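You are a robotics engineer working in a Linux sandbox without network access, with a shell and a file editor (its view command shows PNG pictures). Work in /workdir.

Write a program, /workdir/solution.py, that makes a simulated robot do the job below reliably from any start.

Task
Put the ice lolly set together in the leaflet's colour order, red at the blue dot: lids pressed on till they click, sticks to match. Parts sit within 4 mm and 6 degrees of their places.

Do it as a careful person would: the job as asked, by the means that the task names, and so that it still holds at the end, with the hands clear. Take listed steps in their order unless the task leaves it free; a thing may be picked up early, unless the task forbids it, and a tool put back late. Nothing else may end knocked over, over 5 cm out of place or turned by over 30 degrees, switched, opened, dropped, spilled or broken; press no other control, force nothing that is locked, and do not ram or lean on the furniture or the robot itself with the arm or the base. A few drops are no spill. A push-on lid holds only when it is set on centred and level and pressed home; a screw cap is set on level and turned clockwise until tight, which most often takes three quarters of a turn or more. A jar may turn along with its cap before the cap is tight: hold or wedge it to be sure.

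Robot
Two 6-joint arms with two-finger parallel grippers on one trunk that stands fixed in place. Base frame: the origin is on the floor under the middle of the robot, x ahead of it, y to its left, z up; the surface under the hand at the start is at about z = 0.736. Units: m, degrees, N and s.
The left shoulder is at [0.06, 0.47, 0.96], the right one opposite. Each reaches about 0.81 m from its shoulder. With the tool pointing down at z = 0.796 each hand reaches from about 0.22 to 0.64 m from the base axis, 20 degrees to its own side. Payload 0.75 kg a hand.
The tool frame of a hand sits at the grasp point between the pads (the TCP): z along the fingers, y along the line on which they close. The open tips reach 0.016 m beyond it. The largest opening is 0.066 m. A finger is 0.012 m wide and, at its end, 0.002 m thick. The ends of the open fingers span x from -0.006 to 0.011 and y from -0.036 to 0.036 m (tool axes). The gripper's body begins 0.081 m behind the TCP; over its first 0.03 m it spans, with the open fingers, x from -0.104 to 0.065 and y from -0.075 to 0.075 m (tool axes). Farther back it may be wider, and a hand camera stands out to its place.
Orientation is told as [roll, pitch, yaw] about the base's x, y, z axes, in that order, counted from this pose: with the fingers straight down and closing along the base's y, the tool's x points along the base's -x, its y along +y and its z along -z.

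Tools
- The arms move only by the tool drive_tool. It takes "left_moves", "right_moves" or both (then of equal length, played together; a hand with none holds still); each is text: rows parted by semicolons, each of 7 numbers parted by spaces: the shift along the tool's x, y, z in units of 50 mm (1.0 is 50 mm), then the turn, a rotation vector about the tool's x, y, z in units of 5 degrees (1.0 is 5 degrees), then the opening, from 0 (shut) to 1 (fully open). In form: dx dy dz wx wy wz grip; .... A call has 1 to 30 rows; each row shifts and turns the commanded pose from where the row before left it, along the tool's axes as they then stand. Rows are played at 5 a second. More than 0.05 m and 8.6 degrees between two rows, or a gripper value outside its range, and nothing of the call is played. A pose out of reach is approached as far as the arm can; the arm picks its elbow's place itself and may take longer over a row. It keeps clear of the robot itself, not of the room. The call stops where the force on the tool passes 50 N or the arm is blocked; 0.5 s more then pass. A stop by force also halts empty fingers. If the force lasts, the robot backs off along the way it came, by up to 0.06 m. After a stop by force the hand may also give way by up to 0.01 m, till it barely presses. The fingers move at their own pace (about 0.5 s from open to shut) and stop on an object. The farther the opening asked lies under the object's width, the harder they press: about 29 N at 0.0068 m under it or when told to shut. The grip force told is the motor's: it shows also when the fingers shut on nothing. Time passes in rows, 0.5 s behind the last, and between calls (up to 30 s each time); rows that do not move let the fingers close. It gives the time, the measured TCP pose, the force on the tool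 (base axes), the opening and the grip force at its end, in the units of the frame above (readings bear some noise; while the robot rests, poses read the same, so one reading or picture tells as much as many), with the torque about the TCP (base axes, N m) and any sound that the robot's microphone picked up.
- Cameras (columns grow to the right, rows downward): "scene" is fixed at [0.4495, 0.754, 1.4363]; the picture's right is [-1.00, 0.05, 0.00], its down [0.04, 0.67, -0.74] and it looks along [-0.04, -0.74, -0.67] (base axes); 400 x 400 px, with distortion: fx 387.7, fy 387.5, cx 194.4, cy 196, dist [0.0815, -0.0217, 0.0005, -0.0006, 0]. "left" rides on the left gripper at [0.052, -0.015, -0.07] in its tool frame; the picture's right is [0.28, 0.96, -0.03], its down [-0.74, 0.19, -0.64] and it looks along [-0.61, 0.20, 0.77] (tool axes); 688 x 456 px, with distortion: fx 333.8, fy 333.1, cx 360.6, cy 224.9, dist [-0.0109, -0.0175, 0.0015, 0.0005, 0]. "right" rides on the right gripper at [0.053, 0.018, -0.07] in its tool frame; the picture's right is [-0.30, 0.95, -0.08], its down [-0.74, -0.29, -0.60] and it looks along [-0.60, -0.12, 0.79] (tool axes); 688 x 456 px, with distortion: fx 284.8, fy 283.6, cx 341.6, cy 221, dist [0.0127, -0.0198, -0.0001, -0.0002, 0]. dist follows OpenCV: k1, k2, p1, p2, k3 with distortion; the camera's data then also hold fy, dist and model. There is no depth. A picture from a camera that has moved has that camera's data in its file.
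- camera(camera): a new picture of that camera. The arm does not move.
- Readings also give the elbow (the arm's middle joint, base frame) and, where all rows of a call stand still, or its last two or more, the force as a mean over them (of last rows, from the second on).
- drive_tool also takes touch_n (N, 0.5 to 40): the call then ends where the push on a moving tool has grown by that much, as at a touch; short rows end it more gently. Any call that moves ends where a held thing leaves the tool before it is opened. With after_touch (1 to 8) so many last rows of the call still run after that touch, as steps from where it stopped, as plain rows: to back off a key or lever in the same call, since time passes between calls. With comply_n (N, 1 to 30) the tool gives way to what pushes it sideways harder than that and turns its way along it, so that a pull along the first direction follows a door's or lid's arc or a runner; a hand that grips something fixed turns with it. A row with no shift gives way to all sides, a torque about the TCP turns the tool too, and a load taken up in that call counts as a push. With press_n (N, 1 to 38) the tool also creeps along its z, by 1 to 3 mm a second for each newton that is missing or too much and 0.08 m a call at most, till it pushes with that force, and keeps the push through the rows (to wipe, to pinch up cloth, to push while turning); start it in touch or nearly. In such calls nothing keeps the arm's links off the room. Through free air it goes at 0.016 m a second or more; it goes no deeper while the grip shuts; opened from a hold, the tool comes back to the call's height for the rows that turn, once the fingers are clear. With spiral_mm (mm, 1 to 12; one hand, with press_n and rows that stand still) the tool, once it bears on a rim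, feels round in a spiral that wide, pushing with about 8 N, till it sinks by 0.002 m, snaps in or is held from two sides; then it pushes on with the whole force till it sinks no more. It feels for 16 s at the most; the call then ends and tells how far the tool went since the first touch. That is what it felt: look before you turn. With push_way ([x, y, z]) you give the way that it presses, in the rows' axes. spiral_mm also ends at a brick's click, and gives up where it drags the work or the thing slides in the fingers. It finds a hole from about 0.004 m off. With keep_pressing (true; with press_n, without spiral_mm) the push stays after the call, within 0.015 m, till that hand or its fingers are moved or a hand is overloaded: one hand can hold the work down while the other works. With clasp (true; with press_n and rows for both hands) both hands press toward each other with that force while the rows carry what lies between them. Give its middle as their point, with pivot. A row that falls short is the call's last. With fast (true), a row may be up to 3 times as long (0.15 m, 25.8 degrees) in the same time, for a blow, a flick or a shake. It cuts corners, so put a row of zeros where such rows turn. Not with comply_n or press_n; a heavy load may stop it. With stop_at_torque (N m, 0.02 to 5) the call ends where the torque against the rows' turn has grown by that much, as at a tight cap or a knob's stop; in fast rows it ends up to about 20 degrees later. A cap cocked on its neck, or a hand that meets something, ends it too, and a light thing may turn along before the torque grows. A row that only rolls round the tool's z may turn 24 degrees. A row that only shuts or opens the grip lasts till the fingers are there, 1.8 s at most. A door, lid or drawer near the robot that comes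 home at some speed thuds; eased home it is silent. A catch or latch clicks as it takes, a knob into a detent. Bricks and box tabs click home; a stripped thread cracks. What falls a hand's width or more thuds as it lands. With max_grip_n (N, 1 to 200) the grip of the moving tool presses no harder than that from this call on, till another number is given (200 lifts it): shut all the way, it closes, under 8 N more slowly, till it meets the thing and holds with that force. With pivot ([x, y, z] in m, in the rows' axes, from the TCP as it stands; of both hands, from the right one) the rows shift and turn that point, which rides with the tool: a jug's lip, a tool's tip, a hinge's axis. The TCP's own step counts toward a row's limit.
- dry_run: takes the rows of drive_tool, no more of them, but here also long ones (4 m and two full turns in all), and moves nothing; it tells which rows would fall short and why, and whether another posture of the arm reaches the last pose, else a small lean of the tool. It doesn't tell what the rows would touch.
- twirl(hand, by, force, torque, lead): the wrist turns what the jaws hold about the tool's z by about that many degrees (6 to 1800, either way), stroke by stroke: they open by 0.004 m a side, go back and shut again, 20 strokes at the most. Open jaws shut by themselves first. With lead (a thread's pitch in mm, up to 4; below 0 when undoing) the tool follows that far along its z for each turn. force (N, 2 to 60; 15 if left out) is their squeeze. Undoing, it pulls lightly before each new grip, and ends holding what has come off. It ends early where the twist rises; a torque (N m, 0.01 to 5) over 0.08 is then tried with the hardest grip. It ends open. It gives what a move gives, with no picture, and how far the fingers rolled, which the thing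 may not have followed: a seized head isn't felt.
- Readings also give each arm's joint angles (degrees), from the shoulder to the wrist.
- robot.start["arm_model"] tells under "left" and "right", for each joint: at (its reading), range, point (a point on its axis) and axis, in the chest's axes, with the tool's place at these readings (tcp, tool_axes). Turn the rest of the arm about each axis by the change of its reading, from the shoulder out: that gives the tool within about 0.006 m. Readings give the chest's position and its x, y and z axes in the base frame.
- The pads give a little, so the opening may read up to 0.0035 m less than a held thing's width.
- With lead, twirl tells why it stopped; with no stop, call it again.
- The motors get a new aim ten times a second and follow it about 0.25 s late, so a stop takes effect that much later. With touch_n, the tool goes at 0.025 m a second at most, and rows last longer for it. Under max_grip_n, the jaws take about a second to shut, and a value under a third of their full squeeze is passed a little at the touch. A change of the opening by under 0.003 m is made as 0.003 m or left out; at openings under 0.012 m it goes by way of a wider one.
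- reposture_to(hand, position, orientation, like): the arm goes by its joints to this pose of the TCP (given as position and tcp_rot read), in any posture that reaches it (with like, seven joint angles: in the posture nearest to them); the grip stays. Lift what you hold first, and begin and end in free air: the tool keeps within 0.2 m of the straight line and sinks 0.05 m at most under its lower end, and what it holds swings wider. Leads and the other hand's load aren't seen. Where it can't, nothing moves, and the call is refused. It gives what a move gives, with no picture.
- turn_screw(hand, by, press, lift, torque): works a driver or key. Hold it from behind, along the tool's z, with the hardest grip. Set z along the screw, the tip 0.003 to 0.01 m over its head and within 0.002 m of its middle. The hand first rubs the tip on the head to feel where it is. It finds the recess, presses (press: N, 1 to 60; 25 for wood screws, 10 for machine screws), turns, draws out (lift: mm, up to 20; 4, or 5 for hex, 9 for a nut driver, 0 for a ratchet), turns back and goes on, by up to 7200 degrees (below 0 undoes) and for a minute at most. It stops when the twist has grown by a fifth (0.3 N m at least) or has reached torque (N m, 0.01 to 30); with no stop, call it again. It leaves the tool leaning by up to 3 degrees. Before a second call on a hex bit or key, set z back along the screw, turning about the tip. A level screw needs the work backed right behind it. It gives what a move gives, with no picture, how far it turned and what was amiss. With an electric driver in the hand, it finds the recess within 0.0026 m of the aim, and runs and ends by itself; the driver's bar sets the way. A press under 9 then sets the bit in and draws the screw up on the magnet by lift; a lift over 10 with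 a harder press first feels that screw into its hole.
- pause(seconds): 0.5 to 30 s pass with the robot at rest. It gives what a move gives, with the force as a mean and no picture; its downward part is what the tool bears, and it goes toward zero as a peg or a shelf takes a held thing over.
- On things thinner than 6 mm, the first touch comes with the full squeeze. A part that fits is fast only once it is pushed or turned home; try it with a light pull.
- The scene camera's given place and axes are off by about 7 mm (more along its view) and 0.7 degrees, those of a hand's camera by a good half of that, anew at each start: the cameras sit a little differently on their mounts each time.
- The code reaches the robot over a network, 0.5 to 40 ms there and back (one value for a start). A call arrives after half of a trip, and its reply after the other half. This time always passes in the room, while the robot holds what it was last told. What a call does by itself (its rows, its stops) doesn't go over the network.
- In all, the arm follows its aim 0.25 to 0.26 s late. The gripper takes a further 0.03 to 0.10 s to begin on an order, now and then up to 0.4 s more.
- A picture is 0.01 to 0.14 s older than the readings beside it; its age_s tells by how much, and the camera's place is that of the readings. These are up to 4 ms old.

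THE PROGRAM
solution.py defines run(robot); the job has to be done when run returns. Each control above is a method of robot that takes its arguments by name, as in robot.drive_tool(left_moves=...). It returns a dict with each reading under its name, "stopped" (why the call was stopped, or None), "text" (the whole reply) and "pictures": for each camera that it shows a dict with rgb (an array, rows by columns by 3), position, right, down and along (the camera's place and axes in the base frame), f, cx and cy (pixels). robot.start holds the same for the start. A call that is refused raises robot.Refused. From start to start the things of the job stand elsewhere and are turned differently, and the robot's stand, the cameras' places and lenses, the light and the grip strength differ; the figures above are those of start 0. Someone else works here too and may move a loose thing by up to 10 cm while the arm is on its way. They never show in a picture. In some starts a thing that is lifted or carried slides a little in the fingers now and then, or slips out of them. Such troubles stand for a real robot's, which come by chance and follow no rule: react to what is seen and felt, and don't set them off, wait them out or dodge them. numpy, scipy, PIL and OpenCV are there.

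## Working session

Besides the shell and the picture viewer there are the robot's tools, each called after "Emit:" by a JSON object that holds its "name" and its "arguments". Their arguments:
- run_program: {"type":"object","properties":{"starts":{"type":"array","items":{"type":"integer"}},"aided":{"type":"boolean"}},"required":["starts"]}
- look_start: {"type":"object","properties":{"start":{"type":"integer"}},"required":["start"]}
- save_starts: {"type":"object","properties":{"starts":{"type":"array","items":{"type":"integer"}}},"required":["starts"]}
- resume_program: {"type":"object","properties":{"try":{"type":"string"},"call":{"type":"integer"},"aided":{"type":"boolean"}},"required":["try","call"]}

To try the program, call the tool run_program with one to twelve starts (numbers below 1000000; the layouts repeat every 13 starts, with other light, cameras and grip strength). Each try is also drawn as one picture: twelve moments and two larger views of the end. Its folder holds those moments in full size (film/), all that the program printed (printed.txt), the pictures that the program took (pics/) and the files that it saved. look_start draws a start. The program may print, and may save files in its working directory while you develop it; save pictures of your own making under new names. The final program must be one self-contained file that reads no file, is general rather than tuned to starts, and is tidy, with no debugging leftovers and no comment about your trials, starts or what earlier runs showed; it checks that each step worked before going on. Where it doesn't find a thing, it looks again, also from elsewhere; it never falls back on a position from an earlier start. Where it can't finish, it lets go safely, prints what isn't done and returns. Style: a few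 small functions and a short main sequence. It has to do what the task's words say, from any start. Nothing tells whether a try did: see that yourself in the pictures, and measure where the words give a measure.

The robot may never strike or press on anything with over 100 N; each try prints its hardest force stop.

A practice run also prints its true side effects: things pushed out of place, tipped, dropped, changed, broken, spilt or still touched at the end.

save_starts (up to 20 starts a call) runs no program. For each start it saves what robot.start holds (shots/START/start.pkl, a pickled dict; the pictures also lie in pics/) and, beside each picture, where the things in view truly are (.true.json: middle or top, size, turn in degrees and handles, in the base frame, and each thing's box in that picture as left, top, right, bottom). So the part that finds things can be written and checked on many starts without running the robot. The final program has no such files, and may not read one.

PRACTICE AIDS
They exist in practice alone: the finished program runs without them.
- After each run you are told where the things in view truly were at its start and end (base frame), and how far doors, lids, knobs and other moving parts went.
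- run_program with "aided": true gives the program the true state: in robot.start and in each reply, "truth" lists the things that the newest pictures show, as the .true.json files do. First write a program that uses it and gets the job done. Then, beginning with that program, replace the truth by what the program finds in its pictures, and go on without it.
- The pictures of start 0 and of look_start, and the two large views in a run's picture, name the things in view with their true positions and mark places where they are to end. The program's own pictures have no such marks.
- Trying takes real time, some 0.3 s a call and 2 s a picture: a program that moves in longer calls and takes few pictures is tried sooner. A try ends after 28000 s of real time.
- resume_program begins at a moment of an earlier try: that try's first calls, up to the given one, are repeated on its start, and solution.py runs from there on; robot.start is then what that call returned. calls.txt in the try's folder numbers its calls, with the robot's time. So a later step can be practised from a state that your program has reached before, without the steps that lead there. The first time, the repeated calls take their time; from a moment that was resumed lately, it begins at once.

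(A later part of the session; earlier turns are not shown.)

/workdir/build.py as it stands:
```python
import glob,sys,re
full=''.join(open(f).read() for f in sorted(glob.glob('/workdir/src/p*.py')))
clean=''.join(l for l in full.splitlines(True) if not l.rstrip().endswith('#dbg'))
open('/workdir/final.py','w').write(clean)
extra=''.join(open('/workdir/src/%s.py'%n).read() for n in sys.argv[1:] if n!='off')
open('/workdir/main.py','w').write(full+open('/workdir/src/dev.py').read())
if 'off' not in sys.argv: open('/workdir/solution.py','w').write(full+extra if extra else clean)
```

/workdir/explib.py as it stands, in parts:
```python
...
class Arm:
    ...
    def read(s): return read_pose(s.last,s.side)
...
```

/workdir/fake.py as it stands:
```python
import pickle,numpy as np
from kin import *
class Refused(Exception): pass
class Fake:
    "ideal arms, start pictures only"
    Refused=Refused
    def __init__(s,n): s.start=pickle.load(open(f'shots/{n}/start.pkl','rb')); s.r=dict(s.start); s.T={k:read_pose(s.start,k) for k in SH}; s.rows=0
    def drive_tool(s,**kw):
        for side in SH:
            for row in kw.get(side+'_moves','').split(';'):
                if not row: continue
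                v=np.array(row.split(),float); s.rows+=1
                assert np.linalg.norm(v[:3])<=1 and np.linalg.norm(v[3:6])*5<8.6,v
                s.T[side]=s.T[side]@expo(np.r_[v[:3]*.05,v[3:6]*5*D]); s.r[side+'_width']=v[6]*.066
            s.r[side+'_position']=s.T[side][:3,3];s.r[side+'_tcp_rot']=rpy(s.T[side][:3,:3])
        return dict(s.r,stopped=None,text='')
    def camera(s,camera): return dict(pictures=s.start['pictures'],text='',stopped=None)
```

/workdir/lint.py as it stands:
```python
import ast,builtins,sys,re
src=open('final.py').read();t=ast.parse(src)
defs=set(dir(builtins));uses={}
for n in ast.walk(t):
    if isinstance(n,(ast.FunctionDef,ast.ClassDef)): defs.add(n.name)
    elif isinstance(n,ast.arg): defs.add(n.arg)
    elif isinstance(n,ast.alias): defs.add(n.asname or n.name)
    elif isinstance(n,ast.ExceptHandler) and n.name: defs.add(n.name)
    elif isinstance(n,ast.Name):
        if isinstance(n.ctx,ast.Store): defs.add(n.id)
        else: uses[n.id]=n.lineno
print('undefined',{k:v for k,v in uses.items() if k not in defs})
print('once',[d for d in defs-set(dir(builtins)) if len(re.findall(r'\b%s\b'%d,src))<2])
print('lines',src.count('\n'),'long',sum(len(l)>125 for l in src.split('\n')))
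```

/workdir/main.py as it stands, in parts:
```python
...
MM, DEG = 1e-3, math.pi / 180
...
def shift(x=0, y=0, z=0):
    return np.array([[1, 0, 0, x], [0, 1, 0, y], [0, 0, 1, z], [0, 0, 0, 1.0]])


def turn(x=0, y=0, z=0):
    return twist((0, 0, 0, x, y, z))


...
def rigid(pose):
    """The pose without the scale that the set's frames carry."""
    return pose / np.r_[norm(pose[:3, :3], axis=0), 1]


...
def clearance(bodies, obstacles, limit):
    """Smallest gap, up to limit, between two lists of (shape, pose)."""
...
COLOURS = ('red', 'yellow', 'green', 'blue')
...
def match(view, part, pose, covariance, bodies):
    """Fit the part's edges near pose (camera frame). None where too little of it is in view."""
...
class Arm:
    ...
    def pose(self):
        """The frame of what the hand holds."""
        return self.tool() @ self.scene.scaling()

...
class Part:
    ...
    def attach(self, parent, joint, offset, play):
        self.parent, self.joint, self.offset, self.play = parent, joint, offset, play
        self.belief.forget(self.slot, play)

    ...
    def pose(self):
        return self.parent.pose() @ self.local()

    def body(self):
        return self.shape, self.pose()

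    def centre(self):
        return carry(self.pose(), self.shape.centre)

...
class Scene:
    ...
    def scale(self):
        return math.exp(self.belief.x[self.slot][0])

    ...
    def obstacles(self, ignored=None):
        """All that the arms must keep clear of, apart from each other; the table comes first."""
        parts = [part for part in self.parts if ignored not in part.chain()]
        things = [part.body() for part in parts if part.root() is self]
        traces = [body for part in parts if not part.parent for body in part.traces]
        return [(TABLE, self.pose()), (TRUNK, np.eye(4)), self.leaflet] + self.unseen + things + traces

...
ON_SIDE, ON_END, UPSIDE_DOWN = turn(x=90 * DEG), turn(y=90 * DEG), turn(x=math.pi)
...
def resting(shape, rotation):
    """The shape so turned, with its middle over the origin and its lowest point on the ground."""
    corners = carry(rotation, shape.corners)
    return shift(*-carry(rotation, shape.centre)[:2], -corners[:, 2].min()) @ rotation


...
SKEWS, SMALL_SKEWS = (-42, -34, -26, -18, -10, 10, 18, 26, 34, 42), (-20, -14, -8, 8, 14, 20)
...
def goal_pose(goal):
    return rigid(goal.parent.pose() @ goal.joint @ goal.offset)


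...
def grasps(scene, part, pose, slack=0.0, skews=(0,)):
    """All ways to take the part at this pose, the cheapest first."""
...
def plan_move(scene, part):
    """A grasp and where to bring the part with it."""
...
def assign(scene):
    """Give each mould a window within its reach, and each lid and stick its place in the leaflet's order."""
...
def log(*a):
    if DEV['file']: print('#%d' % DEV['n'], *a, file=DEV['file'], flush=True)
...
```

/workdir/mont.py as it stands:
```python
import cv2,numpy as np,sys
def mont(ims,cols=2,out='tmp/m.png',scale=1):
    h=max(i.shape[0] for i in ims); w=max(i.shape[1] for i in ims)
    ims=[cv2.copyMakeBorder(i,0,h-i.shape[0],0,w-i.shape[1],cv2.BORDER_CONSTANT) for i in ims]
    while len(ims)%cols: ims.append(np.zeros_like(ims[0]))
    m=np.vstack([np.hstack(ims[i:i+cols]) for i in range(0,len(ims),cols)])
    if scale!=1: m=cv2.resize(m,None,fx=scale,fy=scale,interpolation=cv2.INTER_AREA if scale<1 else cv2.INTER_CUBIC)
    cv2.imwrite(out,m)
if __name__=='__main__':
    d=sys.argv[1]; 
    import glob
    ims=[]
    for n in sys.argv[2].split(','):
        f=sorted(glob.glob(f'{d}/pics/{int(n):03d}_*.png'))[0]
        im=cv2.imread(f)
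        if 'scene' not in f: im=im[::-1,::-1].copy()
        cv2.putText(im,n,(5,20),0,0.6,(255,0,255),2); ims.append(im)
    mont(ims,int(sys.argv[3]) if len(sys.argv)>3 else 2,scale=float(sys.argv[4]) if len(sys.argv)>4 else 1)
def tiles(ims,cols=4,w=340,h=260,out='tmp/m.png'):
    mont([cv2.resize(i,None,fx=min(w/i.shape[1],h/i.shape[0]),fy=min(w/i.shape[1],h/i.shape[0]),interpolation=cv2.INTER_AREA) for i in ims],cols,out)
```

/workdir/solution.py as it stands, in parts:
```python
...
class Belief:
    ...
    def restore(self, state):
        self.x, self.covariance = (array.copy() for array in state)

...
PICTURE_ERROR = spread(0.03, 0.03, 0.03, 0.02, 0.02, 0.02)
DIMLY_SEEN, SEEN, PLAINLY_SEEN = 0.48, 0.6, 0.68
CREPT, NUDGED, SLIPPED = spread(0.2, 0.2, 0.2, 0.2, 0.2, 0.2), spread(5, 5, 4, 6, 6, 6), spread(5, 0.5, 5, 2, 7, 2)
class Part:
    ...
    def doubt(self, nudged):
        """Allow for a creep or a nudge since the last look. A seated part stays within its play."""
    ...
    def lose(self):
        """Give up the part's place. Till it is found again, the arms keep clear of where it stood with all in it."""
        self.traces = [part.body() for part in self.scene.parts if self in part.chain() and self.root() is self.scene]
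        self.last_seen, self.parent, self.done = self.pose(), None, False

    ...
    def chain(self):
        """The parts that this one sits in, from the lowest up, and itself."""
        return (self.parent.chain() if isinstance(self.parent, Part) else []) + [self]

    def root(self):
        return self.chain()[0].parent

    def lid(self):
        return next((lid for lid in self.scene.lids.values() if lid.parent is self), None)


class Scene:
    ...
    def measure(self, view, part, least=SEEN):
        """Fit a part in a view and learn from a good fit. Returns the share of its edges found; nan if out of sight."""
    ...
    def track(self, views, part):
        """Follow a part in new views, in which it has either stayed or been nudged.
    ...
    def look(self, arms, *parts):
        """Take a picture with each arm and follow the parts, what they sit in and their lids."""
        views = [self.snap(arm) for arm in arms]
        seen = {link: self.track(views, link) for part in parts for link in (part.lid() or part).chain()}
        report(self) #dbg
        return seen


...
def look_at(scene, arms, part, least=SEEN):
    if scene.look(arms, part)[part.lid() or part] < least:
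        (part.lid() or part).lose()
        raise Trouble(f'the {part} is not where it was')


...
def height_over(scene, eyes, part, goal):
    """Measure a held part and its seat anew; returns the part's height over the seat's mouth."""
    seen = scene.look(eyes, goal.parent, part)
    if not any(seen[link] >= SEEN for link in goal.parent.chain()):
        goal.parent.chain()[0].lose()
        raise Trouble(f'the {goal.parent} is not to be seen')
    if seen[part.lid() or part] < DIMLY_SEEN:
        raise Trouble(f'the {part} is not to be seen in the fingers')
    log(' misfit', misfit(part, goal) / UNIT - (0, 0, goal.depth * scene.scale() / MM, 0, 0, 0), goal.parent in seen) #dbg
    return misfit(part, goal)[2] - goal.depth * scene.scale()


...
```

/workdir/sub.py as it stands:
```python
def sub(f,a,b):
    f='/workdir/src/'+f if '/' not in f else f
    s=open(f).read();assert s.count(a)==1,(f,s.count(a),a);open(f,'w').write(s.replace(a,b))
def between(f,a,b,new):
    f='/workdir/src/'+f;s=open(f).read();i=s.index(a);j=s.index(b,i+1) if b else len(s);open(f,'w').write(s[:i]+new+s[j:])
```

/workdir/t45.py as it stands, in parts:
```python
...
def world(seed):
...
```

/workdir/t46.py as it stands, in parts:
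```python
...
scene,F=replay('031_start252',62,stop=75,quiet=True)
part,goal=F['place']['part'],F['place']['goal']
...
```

```bash
cd /workdir && cat ov.py | head -20; ls runs/040_start293 | head; python3 - <<'E'
import os,re
fs=sorted([f for f in os.listdir('runs/040_start293/pics') if f.endswith('png')],key=lambda f:int(f.split('_')[0]))
calls=[l.split() for l in open('runs/040_start293/calls.txt')]
cams=[int(c[0]) for c in calls if c[-1]=='camera']
fs=[f for f in fs if not f.startswith('000')]
print(len(fs),len(cams))
print([(c,f) for c,f in zip(cams,fs) if 495<c<562])
E
ls runs/040_start293/film
```

```text
import sys,cv2
from mont import mont
ims=[]
for n in sys.argv[2].split(','):
    im=cv2.imread('runs/%s/o%04d.jpg'%(sys.argv[1],int(n)));cv2.putText(im,n,(5,20),0,0.6,(255,255,0),2);ims.append(im)
mont(ims,int(sys.argv[3]) if len(sys.argv)>3 else 2,scale=float(sys.argv[4]) if len(sys.argv)>4 else 1)
calls.txt
ck0058.pkl
ck0112.pkl
ck0157.pkl
ck0190.pkl
ck0229.pkl
ck0275.pkl
ck0317.pkl
ck0424.pkl
ck0461.pkl
700 700
[(502, '544_left.png'), (503, '545_right.png'), (505, '547_left.png'), (506, '548_right.png'), (511, '553_left.png'), (512, '554_right.png'), (526, '569_left.png'), (529, '572_left.png'), (531, '574_left.png'), (535, '579_right.png'), (537, '581_right.png'), (540, '584_right.png'), (547, '591_left.png'), (550, '594_left.png'), (557, '602_left.png'), (560, '605_left.png'), (561, '606_right.png')]
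00_0s.png
01_92s.png
02_166s.png
03_350s.png
04_559s.png
05_947s.png
06_1168s.png
07_1609s.png
08_1982s.png
09_2706s.png
10_3166s.png
11_3656s.png
```

```bash
cd /workdir && python3 ov.py 040_start293 505,506,511,512,560,561 2 0.9
```

```text
(no output)
```

View /workdir/tmp/m.png

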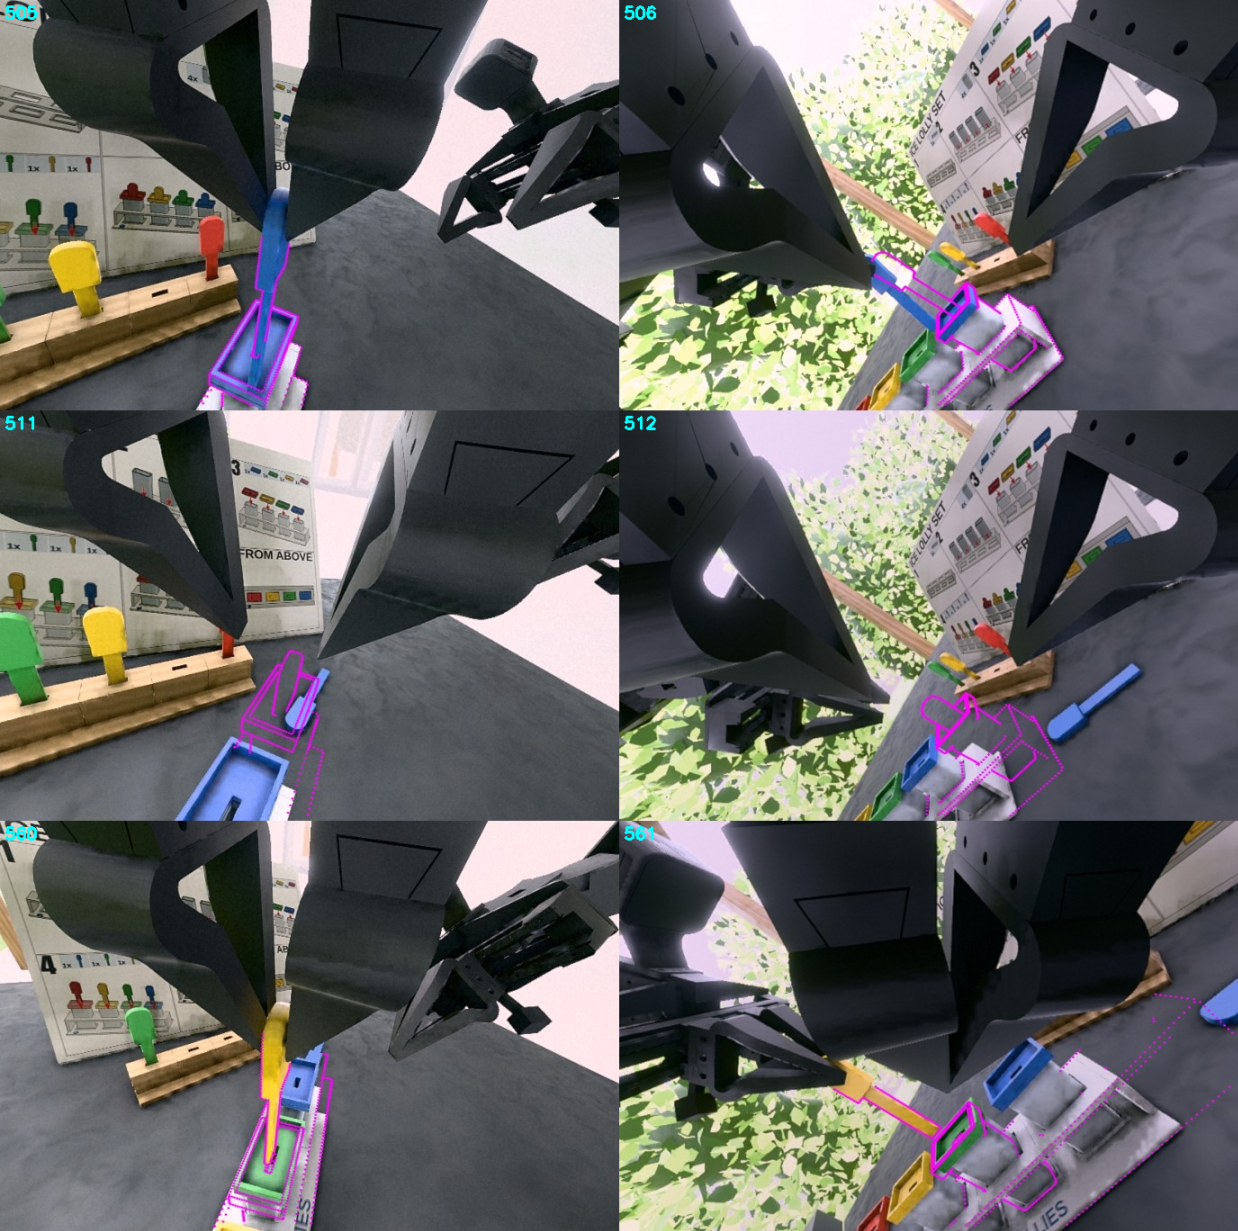

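```bash
cd /workdir && cat > t50.py <<'E'
import glob,re,collections
import numpy as np
tot=collections.Counter(); bad=collections.defaultdict(list)
for r in sorted(glob.glob('runs/0[234]*_start*/log.txt')):
    run=r.split('/')[1]
    if run[:3] not in('021','022','023','031','038','040') or run=='040_start293':continue
    L=open(r).read().split('\n');pics=[];mv=None
    for l in L:
        if ' MOVE ' in l: mv=' '.join(l.split()[:4])
        m=re.match(r'#\d+ +pic (\d+) ([lr]) (.*)',l)
        if m:
            d=collections.defaultdict(list)
            for t in m[3].split():
                k,v=t.split(':');d[k].append(np.nan if v=='-' else float(v.split('/')[0])*(float(v.split('/')[1])<40))
            pics.append((int(m[1]),{k:np.fmax.reduce(v) for k,v in d.items()}))
        if ' misfit ' in l and mv:
            n=int(l.split()[0][1:]);ps=[p for p in pics[-2:] if p[0]>=n-1]
            kind=mv.split()[-1];tot[kind,len(ps)]+=1
            if len(ps)==2 and kind in ps[0][1] and kind in ps[1][1]:
                a,b=ps[0][1][kind],ps[1][1][kind]
                if np.isnan(b):tot[kind,'obs nan']+=1
                if np.fmin(a,b)<0.35: bad['held',run,mv].append('%.2f/%.2f'%(a,b))
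            if kind=='stick' and all('lid' in p[1] for p in ps):
                s=np.fmax.reduce([p[1]['lid'] for p in ps])
                if not s>=0.55: bad['seat',run,mv].append('%.2f'%s)
            if kind=='lid' and all('mould' in p[1] for p in ps):
                s=np.fmax.reduce([p[1]['mould'] for p in ps])
                if s<0.41: bad['seatm',run,mv].append('%.2f'%s)
            if all('stand' in p[1] for p in ps):
                s=np.fmax.reduce([p[1]['stand'] for p in ps])
                if s<0.6: bad['stand',run,mv].append('%.2f'%s)
print(tot)
for k,v in sorted(bad.items()):print(*k,len(v),v[:4])
E
python3 t50.py | cut -c1-170 | head -60; grep -n "def track" -A 32 src/p4*.py | cut -d- -f2- | cut -c1-140
```

```text
Counter({('mould', 2): 1854, ('lid', 2): 1781, ('stick', 2): 1647, ('mould', 'obs nan'): 111})
held 021_start177 #61 MOVE white mould 1 ['0.86/0.34']
held 022_start198 #64 MOVE white mould 1 ['0.34/0.80']
held 038_start260 #290 MOVE yellow lid 8 ['0.98/0.12', '0.98/0.00', '0.97/0.00', '0.98/0.00']
held 038_start266 #133 MOVE white mould 1 ['0.74/0.06']
held 040_start292 #680 MOVE blue stick 1 ['0.97/0.28']
seat 023_start229 #426 MOVE yellow stick 1 ['0.09']
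seat 038_start264 #524 MOVE yellow stick 2 ['0.32', '0.46']
seatm 038_start260 #290 MOVE yellow lid 1 ['0.39']
stand 021_start166 #553 MOVE red stick 1 ['0.57']
stand 021_start170 #838 MOVE red stick 2 ['0.57', '0.58']
stand 022_start212 #663 MOVE yellow stick 5 ['0.37', '0.39', '0.37', '0.58']
stand 022_start218 #484 MOVE red stick 1 ['0.52']
stand 023_start221 #605 MOVE green stick 4 ['0.56', '0.59', '0.59', '0.59']
stand 023_start226 #569 MOVE green stick 1 ['0.59']
stand 023_start236 #559 MOVE red stick 7 ['0.57', '0.57', '0.57', '0.56']
stand 023_start236 #761 MOVE blue stick 4 ['0.48', '0.50', '0.50', '0.50']
stand 038_start262 #564 MOVE green stick 1 ['0.59']
stand 040_start288 #596 MOVE green stick 7 ['0.51', '0.54', '0.57', '0.56']
stand 040_start291 #603 MOVE yellow stick 1 ['0.59']
136:    def track(self, views, part):
        """Follow a part in new views, in which it has either stayed or been nudged.

        Returns the greatest share of its edges that a view shows; nan if it is out of sight.
        """
        before, shares, states = self.belief.state(), [], []
        for nudged, bonus in ((False, 0.07), (True, 0)):
            self.belief.restore(before)
            part.doubt(nudged)
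            shares.append([self.measure(view, part, SEEN - bonus) + bonus for view in views])
            states.append(self.belief.state())
        greatest = np.fmax.reduce(shares, 1, initial=np.nan)
        best = np.argmax(np.nan_to_num(shares, nan=0.5).sum(1) * (greatest >= SEEN))
        if best: log('  nudged', part) #dbg
        self.belief.restore(states[best])
        return greatest[best]

    def look(self, arms, *parts):
        """Take a picture with each arm and follow the parts, what they sit in and their lids."""
        views = [self.snap(arm) for arm in arms]
        seen = {link: self.track(views, link) for part in parts for link in (part.lid() or part).chain()}
        report(self) #dbg
        return seen
```

```bash
cd /workdir && cat > e1.py <<'E'
from sub import sub, between
import glob,os
f4=os.path.basename(glob.glob('src/p4*.py')[0]); f8=os.path.basename(glob.glob('src/p8*.py')[0])
sub(f4,"DIMLY_SEEN, SEEN, PLAINLY_SEEN = 0.48, 0.6, 0.68","ABSENT, DIMLY_SEEN, SEEN, PLAINLY_SEEN = 0.3, 0.48, 0.6, 0.68")
between(f4,"    def track(self, views, part):","    def look(self, arms",'''    def track(self, views, part):
        """Follow a part in new views, in which it has either stayed or been nudged.

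        Where a view misses it, the search is widened and begun with the last view. Returns the greatest share of its
        edges that a view shows; nan if it is out of sight, zero if it is held and the views disagree about it.
        """
        before, trials = self.belief.state(), []
        for nudges, bonus in ((0, 0.07), (1, 0), (2, -0.07)):
            self.belief.restore(before)
            for _ in range(nudges or 1):
                part.doubt(nudges > 0)
            in_turn = views[::-1] if nudges > 1 else views
            shares = np.array([self.measure(view, part, SEEN - bonus) + bonus for view in in_turn])
            trials.append((np.nan_to_num(shares, nan=0.5).sum() * any(shares >= SEEN), shares, self.belief.state()))
            _, shares, state = max(trials, key=lambda trial: trial[0])
            disputed = any(shares >= SEEN) and any(shares < ABSENT)
            if nudges and not disputed:
                break
        if shares is not trials[0][1]: log('  nudged', part) #dbg
        if len(trials) > 2: log('  DISPUTE', part, [np.round(t[1], 2) for t in trials], disputed) #dbg
        self.belief.restore(state)
        return 0 if disputed and part.root() in self.arms else np.fmax.reduce(shares, initial=np.nan)

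''')
sub(f8,'''    if scene.look(arms, part)[part.lid() or part] < least:
        (part.lid() or part).lose()
''','''    seen, base, top = scene.look(arms, part), part.chain()[0], part.lid() or part
    if seen[top] < least:
        top.lose()
        if base.parent and seen[base] < DIMLY_SEEN and not any(share >= SEEN for share in seen.values()):
            base.lose()
''')
sub(f8,'''    if not any(seen[link] >= SEEN for link in goal.parent.chain()):
''','''    if seen[goal.parent] < ABSENT or not any(seen[link] >= SEEN for link in goal.parent.chain()):
''')
E
python3 e1.py && python3 build.py && python3 lint.py && awk 'length>120' solution.py | wc -l; cat ck.py
```

```text
undefined {}
once ['run', '__str__']
lines 1708 long 0
0
# usage: ck.py RUNDIR CALL [parts] [key=value..] -> builds solution.py that resumes from that checkpoint
import sys,base64,zlib,os
d=open('runs/%s/ck%04d.pkl'%(sys.argv[1],int(sys.argv[2])),'rb').read()
open('src/ckpt.py','w').write("CK=%r\nDEV.update(parts=%s,%s)\n"%(base64.b64encode(zlib.compress(d)).decode(),sys.argv[3] if len(sys.argv)>3 else 99,','.join(sys.argv[4:])))
os.system('python3 build.py dev ckpt go')
```

```bash
cd /workdir && python3 ck.py 040_start293 461 1
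```

```text
(no output)
```

Emit:
{"name": "resume_program", "arguments": {"try": "040_start293", "call": 461}}

```text
start 293: the program ran to its end; ended at 649 s after 49 calls; force stops 0; side effects: none; picture: runs/041_start293/film.png
truly, at the start (base frame, m): lolly stand middle [0.422, 0.107, 0.76], turned -39.0 degrees; lolly mould middle [0.39, 0.314, 0.777], turned 13.0 degrees; red lolly stick middle [0.612, 0.064, 0.795], turned 100.0 degrees; lolly mould middle [0.4, 0.44, 0.777], turned -168.0 degrees; yellow lolly stick middle [0.592, 0.158, 0.795], turned 100.0 degrees; lolly mould middle [0.52, 0.294, 0.777], turned -61.0 degrees; green lolly stick middle [0.583, 0.205, 0.795], turned -78.0 degrees; lolly mould middle [0.558, 0.518, 0.777], turned -139.0 degrees; blue lolly stick middle [0.603, 0.112, 0.795], turned -80.0 degrees; red drip lid middle [0.481, -0.234, 0.744], turned -80.0 degrees; yellow drip lid middle [0.539, -0.103, 0.744], turned -6.0 degrees; green drip lid middle [0.399, -0.066, 0.744], turned -113.0 degrees; blue drip lid middle [0.588, -0.226, 0.744], turned 59.0 degrees; stick holder middle [0.597, 0.135, 0.754], turned -80.0 degrees; leaflet middle [0.771, 0.111, 0.868], turned -86.0 degrees
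truly, at the end (base frame, m): lolly stand middle [0.417, 0.11, 0.76], turned -40.0 degrees; lolly mould middle [0.338, 0.174, 0.781], turned -40.0 degrees; red lolly stick middle [0.611, 0.066, 0.795], turned 100.0 degrees; lolly mould middle [0.442, 0.088, 0.781], turned 140.0 degrees; yellow lolly stick middle [0.591, 0.16, 0.795], turned 100.0 degrees; lolly mould middle [0.391, 0.13, 0.781], turned -40.0 degrees; green lolly stick middle [0.583, 0.207, 0.795], turned -78.0 degrees; lolly mould middle [0.495, 0.044, 0.781], turned 140.0 degrees; blue lolly stick middle [0.495, 0.045, 0.815], turned -39.0 degrees; red drip lid middle [0.338, 0.174, 0.825], turned -39.0 degrees; yellow drip lid middle [0.391, 0.13, 0.825], turned -39.0 degrees; green drip lid middle [0.442, 0.088, 0.825], turned -40.0 degrees; blue drip lid middle [0.495, 0.044, 0.825], turned 141.0 degrees; stick holder middle [0.597, 0.137, 0.754], turned -80.0 degrees; leaflet middle [0.771, 0.111, 0.868], turned -86.0 degrees
```

```bash
cd /workdir && grep -v "trim\|settle" runs/041_start293/log.txt | sed 's/stand:[^ ]* //g; s/mould:- //g' | cut -c1-170 | head -44
```

```text
#461 CHECKPOINT cpu 1 None None
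#461 MOVE blue stick ls+36 0
#465   pic 465 l holder:1.00/2/75 holder:1.00/0/75 stick:0.98/0/58 stick:0.98/0/59
#468   pic 468 l holder:1.00/0/66 holder:1.00/0/69 stick:0.73/0/78 stick:0.73/1/78
#472  at grasp [ 0.38 -0.52  0.96  0.13  0.15 -0.19]
#473  width 0.0066 0.007217831753621975
#475   nudged blue stick
#475   pic 475 l stick:0.83/0/132 stick:0.93/2/128
#475  in hand [ 0.36 -0.06 -3.55  0.72  5.92 -1.72]
#478  observer at 0.21, cos 0.22
#480   nudged blue stick
#480   DISPUTE blue stick [array([1.06, 0.13]), array([0.99, 0.18]), array([0.93, 0.92])] False
#480   pic 479 l lid:0.91/1/195 lid:0.91/1/196 stick:0.99/4/127 stick:0.99/0/127 stick:0.99/5/131
#480   pic 480 r lid:0.98/1/273 lid:0.98/1/273 stick:0.06/2/117 stick:0.18/0/109 stick:1.00/1/85
#480  misfit [17.52  5.01 24.22  1.11 -5.96  0.57] True
#485   pic 484 l lid:0.95/1/151 lid:0.95/1/152 stick:0.98/0/132 stick:0.99/0/132
#485   pic 485 r lid:0.98/0/253 lid:0.98/0/253 stick:0.99/0/132 stick:0.99/0/132
#485  misfit [-1.15  1.03  8.57 -0.50  0.61 -0.41] True
#501   pic 500 l lid:0.99/1/157 lid:0.99/0/158 stick:0.98/0/132 stick:0.97/0/131
#501   pic 501 r lid:0.98/0/243 lid:0.98/0/243 stick:1.00/1/134 stick:0.43/2/135
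#501  misfit [-0.31 -0.05 -0.09 -1.14 -0.07 -0.26] True
#501  pre [-0.31 -0.05 -0.08 -1.14 -0.07 -0.26]
#504   pic 503 l lid:1.00/2/165 lid:1.00/1/166 stick:0.98/0/119 stick:0.98/0/119
#504   pic 504 r lid:0.96/3/243 lid:0.95/2/243 stick:0.99/4/131 stick:0.99/4/131
#504  misfit [ 0.36  0.02 -4.76 -1.25 -0.90 -0.27] True
#504  PECK 0 -4.8
#506  down [-0.56 -0.07  2.33  0.05 -0.50  0.74]
#510   pic 509 l lid:0.99/8/277 lid:1.00/3/243 stick:0.96/0/86 stick:0.96/0/86
#510   pic 510 r lid:0.94/8/223 lid:0.95/5/224 stick:0.99/1/76 stick:0.99/1/76
#510  JUDGE white mould [-0.26  0.04  0.37  0.11  0.36  0.11] True
#510  JUDGE blue lid [-0.03  0.03  0.15  0.10  0.13  0.05] True
#510  JUDGE blue stick [-0.25  0.56  0.68  0.62  0.27 -0.01] True
#510 CHECKPOINT cpu 6 [ 9.44 13.00] [43.46 36.00]
```

```bash
cd /workdir && python3 ck.py 040_start293 522
```

```text
(no output)
```

Emit:
{"name": "resume_program", "arguments": {"try": "040_start293", "call": 522}}

```text
start 293: the program ran to its end; ended at 1473 s after 393 calls; force stops 0; side effects: none; picture: runs/042_start293/film.png
truly, at the start (base frame, m): lolly stand middle [0.422, 0.107, 0.76], turned -39.0 degrees; lolly mould middle [0.39, 0.314, 0.777], turned 13.0 degrees; red lolly stick middle [0.612, 0.064, 0.795], turned 100.0 degrees; lolly mould middle [0.4, 0.44, 0.777], turned -168.0 degrees; yellow lolly stick middle [0.592, 0.158, 0.795], turned 100.0 degrees; lolly mould middle [0.52, 0.294, 0.777], turned -61.0 degrees; green lolly stick middle [0.583, 0.205, 0.795], turned -78.0 degrees; lolly mould middle [0.558, 0.518, 0.777], turned -139.0 degrees; blue lolly stick middle [0.603, 0.112, 0.795], turned -80.0 degrees; red drip lid middle [0.481, -0.234, 0.744], turned -80.0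 degrees; yellow drip lid middle [0.539, -0.103, 0.744], turned -6.0 degrees; green drip lid middle [0.399, -0.066, 0.744], turned -113.0 degrees; blue drip lid middle [0.588, -0.226, 0.744], turned 59.0 degrees; stick holder middle [0.597, 0.135, 0.754], turned -80.0 degrees; leaflet middle [0.771, 0.111, 0.868], turned -86.0 degrees
truly, at the end (base frame, m): lolly stand middle [0.361, 0.155, 0.76], turned -40.0 degrees; lolly mould middle [0.283, 0.22, 0.781], turned -40.0 degrees; red lolly stick middle [0.283, 0.22, 0.815], turned -39.0 degrees; lolly mould middle [0.387, 0.134, 0.781], turned 140.0 degrees; yellow lolly stick middle [0.335, 0.177, 0.815], turned 140.0 degrees; lolly mould middle [0.335, 0.177, 0.781], turned -40.0 degrees; green lolly stick middle [0.387, 0.135, 0.815], turned -41.0 degrees; lolly mould middle [0.438, 0.09, 0.781], turned 140.0 degrees; blue lolly stick middle [0.438, 0.09, 0.815], turned -41.0 degrees; red drip lid middle [0.283, 0.22, 0.825], turned -39.0 degrees; yellow drip lid middle [0.335, 0.177, 0.825], turned -40.0 degrees; green drip lid middle [0.387, 0.134, 0.825], turned -40.0 degrees; blue drip lid middle [0.438, 0.09, 0.825], turned 140.0 degrees
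blue stick: there is no way to bring the blue stick to its place
yellow stick: the yellow lid is not to be seen
blue stick: there is no way to bring the blue stick to its place
blue stick: there is no way to bring the blue stick to its place
blue stick: there is no way to bring the blue stick to its place
blue stick: there is no way to bring the blue stick to its place
The lolly set is put together.
```

```bash
cd /workdir && grep -E "MOVE|SEARCH|TROUBLE|gone|found|TEXT|TAMP|DISPUTE" runs/042_start293/log.txt | grep -v snap | cut -c1-160 | head -30; for r in runs/040_start2{83,85,86,87,88,89,90,91,92,94,97}; do echo $r $(grep FINAL $r/log.txt | awk '{print $NF}' | tr '\n' ' '); done
```

```text
#522 SEARCH blue stick 0.12
#540  found blue stick on table [572.29 -29.03 740.01] [-0.03  1.00 -0.00] 0.99
#540 TROUBLE there is no way to bring the blue stick to its place
#544 MOVE yellow stick ls+20 0
#562 TROUBLE the yellow lid is not to be seen
#570 SEARCH white stand 0.12
#579  found white stand on table [379.54 147.00 759.79] [0.00 0.00 1.00] 0.82
#607 MOVE red stick le+60 0
#651 MOVE green stick ls+12 0
#725 SEARCH blue stick 0.12
#743  found blue stick on table [573.47 -31.45 740.51] [-0.03  1.00 -0.00] 0.98
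#743 TROUBLE there is no way to bring the blue stick to its place
#747 SEARCH blue stick 0.12
#767  found blue stick on table [572.07 -29.99 740.57] [ 0.00  1.00 -0.00] 0.98
#767 TROUBLE there is no way to bring the blue stick to its place
#782 SEARCH blue stick 0.12
#801  found blue stick on table [573.13 -30.76 741.18] [-0.01  1.00  0.00] 0.99
#801 TROUBLE there is no way to bring the blue stick to its place
#804 SEARCH blue stick 0.12
#822  found blue stick on table [571.34 -29.94 741.33] [-0.02  1.00  0.00] 0.97
#822 TROUBLE there is no way to bring the blue stick to its place
#837 SEARCH blue stick 0.12
#857  found blue stick on table [572.52 -30.01 740.57] [ 0.03  1.00 -0.01] 0.98
#857 MOVE blue stick le-64 0.6
runs/040_start283 0.99 nan nan nan nan 1.06 1.06 1.02 1.04 1.05 0.88 nan 1.06
runs/040_start285 0.97 nan nan nan nan 1.05 1.06 1.07 1.01 0.98 1.02 1.06 1.02
runs/040_start286 0.91 nan nan nan nan 1.04 1.07 1.05 1.06 1.06 1.04 1.06 1.05
runs/040_start287 0.91 nan nan nan nan 1.04 1.05 1.06 1.05 1.02 1.05 1.05 1.03
runs/040_start288 0.86 nan nan nan nan 1.07 1.01 0.98 1.07 1.06 1.04 1.05 1.05
runs/040_start289 0.92 nan nan nan nan 1.01 1.01 1.06 1.07 1.06 1.04 1.06 1.06
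runs/040_start290 0.95 nan nan nan nan 1.03 1.05 0.98 0.99 1.07 1.05 1.07 1.04
runs/040_start291 0.85 nan nan nan nan 1.02 1.07 1.07 1.07 1.06 1.06 1.07 1.06
runs/040_start292 1.05 nan nan nan nan 1.07 1.06 1.07 1.03 nan nan 0.98 1.05
runs/040_start294 0.93 nan nan nan nan 1.06 1.07 1.05 1.07 1.05 1.04 1.05 1.06
runs/040_start297 0.92 nan nan nan nan 1.07 1.03 1.06 1.07 1.04 1.02 1.06 1.06
```

```bash
cd /workdir && cat t45.py | head -40; ls runs/042_start293/*.pkl | tr '\n' ' '; grep -A3 "#857 MOVE" runs/042_start293/log.txt | cut -c1-150; grep MOVE runs/042_start293/log.txt | tail -3; nproc
```

```text
from off import *
import fake
# planner Monte Carlo over random layouts
rng=np.random.default_rng(int(sys.argv[1]));t0=time.time();N=0;bad=0;U=rng.uniform;DEV['file']=None
def world(seed):
    rng=np.random.default_rng(seed);U=rng.uniform
    scene=Scene(fake.Fake(0));scene.belief.x[scene.slot]=math.log(U(.93,1.07)),U(-.008,.01);s=scene.scale()
    for a in scene.arms: scene.belief.x[a.offsets]=rng.normal(0,1,6)*np.array([1,.5,.5,2,1,3])*DEG
    hx,hy=np.clip(rng.normal(.575,.03),.5,.64),U(-.15,.15);w=U(400,435)
    scene.leaflet=Shape([(ring(w, 200, 0, at=(0, 100)), ring(w, 10, 280, at=(0, 167)))], step=15),shift(hx+U(.07,.16),hy+U(-.06,.1),scene.pose()[2,3])@turn(z=U(-105,-80)*DEG)
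    def put(p,f,gap):
        for k in range(200):
            x,y,a=f();p.attach(scene,shift(x/s,y/s),turn(z=a*DEG),np.zeros(6))
            if clearance([p.body()],[o for o in scene.obstacles(p)[2:]],gap)>=gap: return
    put(scene.holder,lambda:(hx+U(-.01,.01),hy,-90+np.clip(rng.normal(0,13),-35,35)),.02)
    for p,x in zip(scene.sticks.values(),rng.permutation(SLOTS)): p.attach(scene.holder,shift(x*MM,0,8*MM),np.eye(4),np.zeros(6))
    put(scene.stand,lambda:(U(.3,.44),U(-.1,.11),rng.choice([0,180])+rng.choice([U(0,180),90+U(-15,15)])),.03)
    for p in scene.moulds: put(p,lambda:(U(.33,.66),U(.06,.46),U(0,360)),.025)
    for p in scene.lids.values(): put(p,lambda:(U(.3,.69),U(-.39,-.06),U(0,360)),.025)
    scene.order=list(COLOURS);return scene
if __name__=='__main__':
  seed=int(sys.argv[1])
  while time.time()-t0<int(sys.argv[2]):
    seed+=1;scene=world(seed);assign(scene);N+=1;out='';t=time.time()
    while p:=next_part(scene):
        at,y,line=p.centre(),yaw(p),'';p.tries+=1;keep=p.parent
        for k in range(3):
            try: gr,end=plan_move(scene,p)
            except Trouble: line+='X';p.parent=keep;p.tries+=2*(p.tries>3);break
            line+=desc(gr)+('*' if gr.slack==.3 else '**' if gr.slack else '');p.attach(*end[:3],np.zeros(6));keep=p.parent
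            if end.parent is p.goal.parent: p.done=True;break
            line+='>H>' if end.parent is scene.holder else '>' if end.offset[2,2]>.5 else '>L>'
        if p.tries>=8: p.tries=10
        if re.search(r'X|L|k|\*\*',line): out+=' %s(%.2f,%.2f,%d)%s'%(p.kind[0],*at[:2],y%180,line)
    fail=not all(p.done for p in scene.parts if p.goal);bad+=fail
    if out: print(seed,'FAIL'*fail,out,'%.0fs'%(time.time()-t),flush=True)
  print('N',N,'bad',bad)
runs/042_start293/ck0522.pkl runs/042_start293/ck0544.pkl runs/042_start293/ck0570.pkl runs/042_start293/ck0607.pkl runs/042_start293/ck0651.pkl runs/042_start293/ck0725.pkl runs/042_start293/ck0747.pkl runs/042_start293/ck0771.pkl runs/042_start293/ck0782.pkl runs/042_start293/ck0804.pkl runs/042_start293/ck0825.pkl runs/042_start293/ck0837.pkl runs/042_start293/ck0900.pkl runs/042_start293/log.pkl #857 MOVE blue stick le-64 0.6
#860   pic 860 l stick:0.99/0/175 stick:0.99/0/175
#860    settle [ 1.74  2.00 -0.26] [ 0.38  0.03  0.01 -0.00  0.00  0.00]
#861    settle [-0.25  0.90 -0.73] [ 0.26  0.06 -0.02 -0.96  0.00  0.00]
#607 MOVE red stick le+60 0
#651 MOVE green stick ls+12 0
#857 MOVE blue stick le-64 0.6
2
```

```bash
cd /workdir && python3 build.py off >/dev/null; cat > t51.py <<'E'
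from t45 import *
import collections
seed=int(sys.argv[1]);C=collections.Counter();t0=time.time()
while time.time()-t0<int(sys.argv[2]):
    seed+=1;scene=world(seed);assign(scene);s=scene.scale();U=np.random.default_rng(seed).uniform
    for p in scene.moulds+list(scene.lids.values()): p.attach(*p.goal[:3],np.zeros(6));p.done=True
    p=scene.sticks[COLOURS[seed%4]];a,b=p.centre()[:2],goal_pose(p.goal)[:2,3]
    for k in range(200):
        at=a+(b-a)*U(0,1)+np.array([U(-.08,.08),U(-.08,.08)]);y=U(0,360)
        p.attach(scene,shift(*at/s),turn(z=y*DEG)@resting(p.shape,ON_SIDE),np.zeros(6))
        if clearance([p.body()],scene.obstacles(p)[2:],.002)>=.002:break
    gap=clearance([p.body()],scene.obstacles(p)[2:],.1);t=time.time();pose=rigid(p.pose())
    try: gr,end=plan_move(scene,p);C['ok']+=1
    except Trouble:
        p.parent=scene;C['bad']+=1
        print(seed,np.round(at,2),'handle dir %d gap %d'%(math.degrees(math.atan2(pose[1,2],pose[0,2])),gap*1e3),'plain',len(grasps(scene,p,pose,.6)),'skew',len(grasps(scene,p,pose,.6,SKEWS)),'%.0fs'%(time.time()-t),flush=True)
print(C)
E
(timeout 560 python3 t51.py 1000 420 > tmp/a.txt 2>&1 & timeout 560 python3 t51.py 2000 420 > tmp/b.txt 2>&1; wait); cat tmp/a.txt tmp/b.txt | tail -40
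```

```text
1009 [0.51 0.09] handle dir -69 gap 6 plain 0 skew 0 7s
1012 [ 0.49 -0.02] handle dir -111 gap 9 plain 0 skew 0 6s
1014 [ 0.52 -0.06] handle dir 92 gap 24 plain 0 skew 0 6s
1017 [0.51 0.08] handle dir 88 gap 3 plain 0 skew 0 7s
1021 [ 0.60 -0.01] handle dir 117 gap 3 plain 0 skew 0 7s
1023 [0.49 0.09] handle dir -170 gap 6 plain 0 skew 0 6s
1025 [ 0.55 -0.09] handle dir -87 gap 9 plain 0 skew 0 7s
1029 [ 0.44 -0.00] handle dir -23 gap 6 plain 0 skew 0 7s
1030 [0.43 0.08] handle dir 117 gap 4 plain 0 skew 0 7s
1033 [ 0.50 -0.07] handle dir 108 gap 6 plain 0 skew 0 7s
1039 [ 0.47 -0.09] handle dir 78 gap 22 plain 12 skew 0 28s
Counter({'ok': 32, 'bad': 11})
2002 [ 0.49 -0.13] handle dir -57 gap 8 plain 0 skew 0 7s
2006 [0.47 0.01] handle dir -70 gap 8 plain 0 skew 0 7s
2021 [ 0.44 -0.12] handle dir -113 gap 6 plain 0 skew 0 8s
2023 [0.54 0.12] handle dir 69 gap 9 plain 0 skew 0 6s
2029 [0.50 0.01] handle dir 83 gap 4 plain 0 skew 0 6s
2030 [0.47 0.08] handle dir -73 gap 10 plain 0 skew 0 7s
2036 [0.56 0.17] handle dir -8 gap 12 plain 0 skew 0 5s
2037 [ 0.52 -0.02] handle dir -85 gap 13 plain 0 skew 0 6s
2038 [0.55 0.01] handle dir -83 gap 2 plain 0 skew 0 5s
2039 [ 0.40 -0.11] handle dir -13 gap 12 plain 0 skew 0 6s
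2045 [ 0.58 -0.06] handle dir 85 gap 18 plain 0 skew 0 6s
Counter({'ok': 35, 'bad': 11})
```

```bash
cd /workdir && sed -e 's/^seed=int(sys.argv\[1\]);C=/KINDS["stick"]=KINDS["stick"]._replace(holds=eval(sys.argv[2]));seeds=eval(sys.argv[3]);C=/' -e 's/^while time.time()-t0<int(sys.argv\[2\]):/for seed in seeds:/' -e 's/seed+=1;//' t51.py > t52.py; S="(1009,1012,1014,1017,1021,1023,1025,1029,1030,1033,1039,2002,2006,2021,2023,2029,2030,2036,2037,2038,2039,2045)"; (timeout 570 python3 t52.py 0 "(88,97,74)" $S > tmp/a.txt 2>&1 & timeout 570 python3 t52.py 0 "(88,97,45,10)" $S > tmp/b.txt 2>&1; wait); for f in a b; do awk '{printf "%s ",$1} END{print $0}' tmp/$f.txt; done
```

```text
1009 1012 1014 1017 1021 1023 1025 1029 1030 1033 1039 2006 2021 2023 2029 2036 2037 2038 2039 2045 Counter({'bad': Counter({'bad': 20, 'ok': 2})
1012 1017 1021 1025 1029 1039 2002 2006 2021 2029 2037 2045 Counter({'bad': Counter({'bad': 12, 'ok': 10})
```

```bash
cd /workdir
python3 build.py dev go
```

```text
(no output)
```

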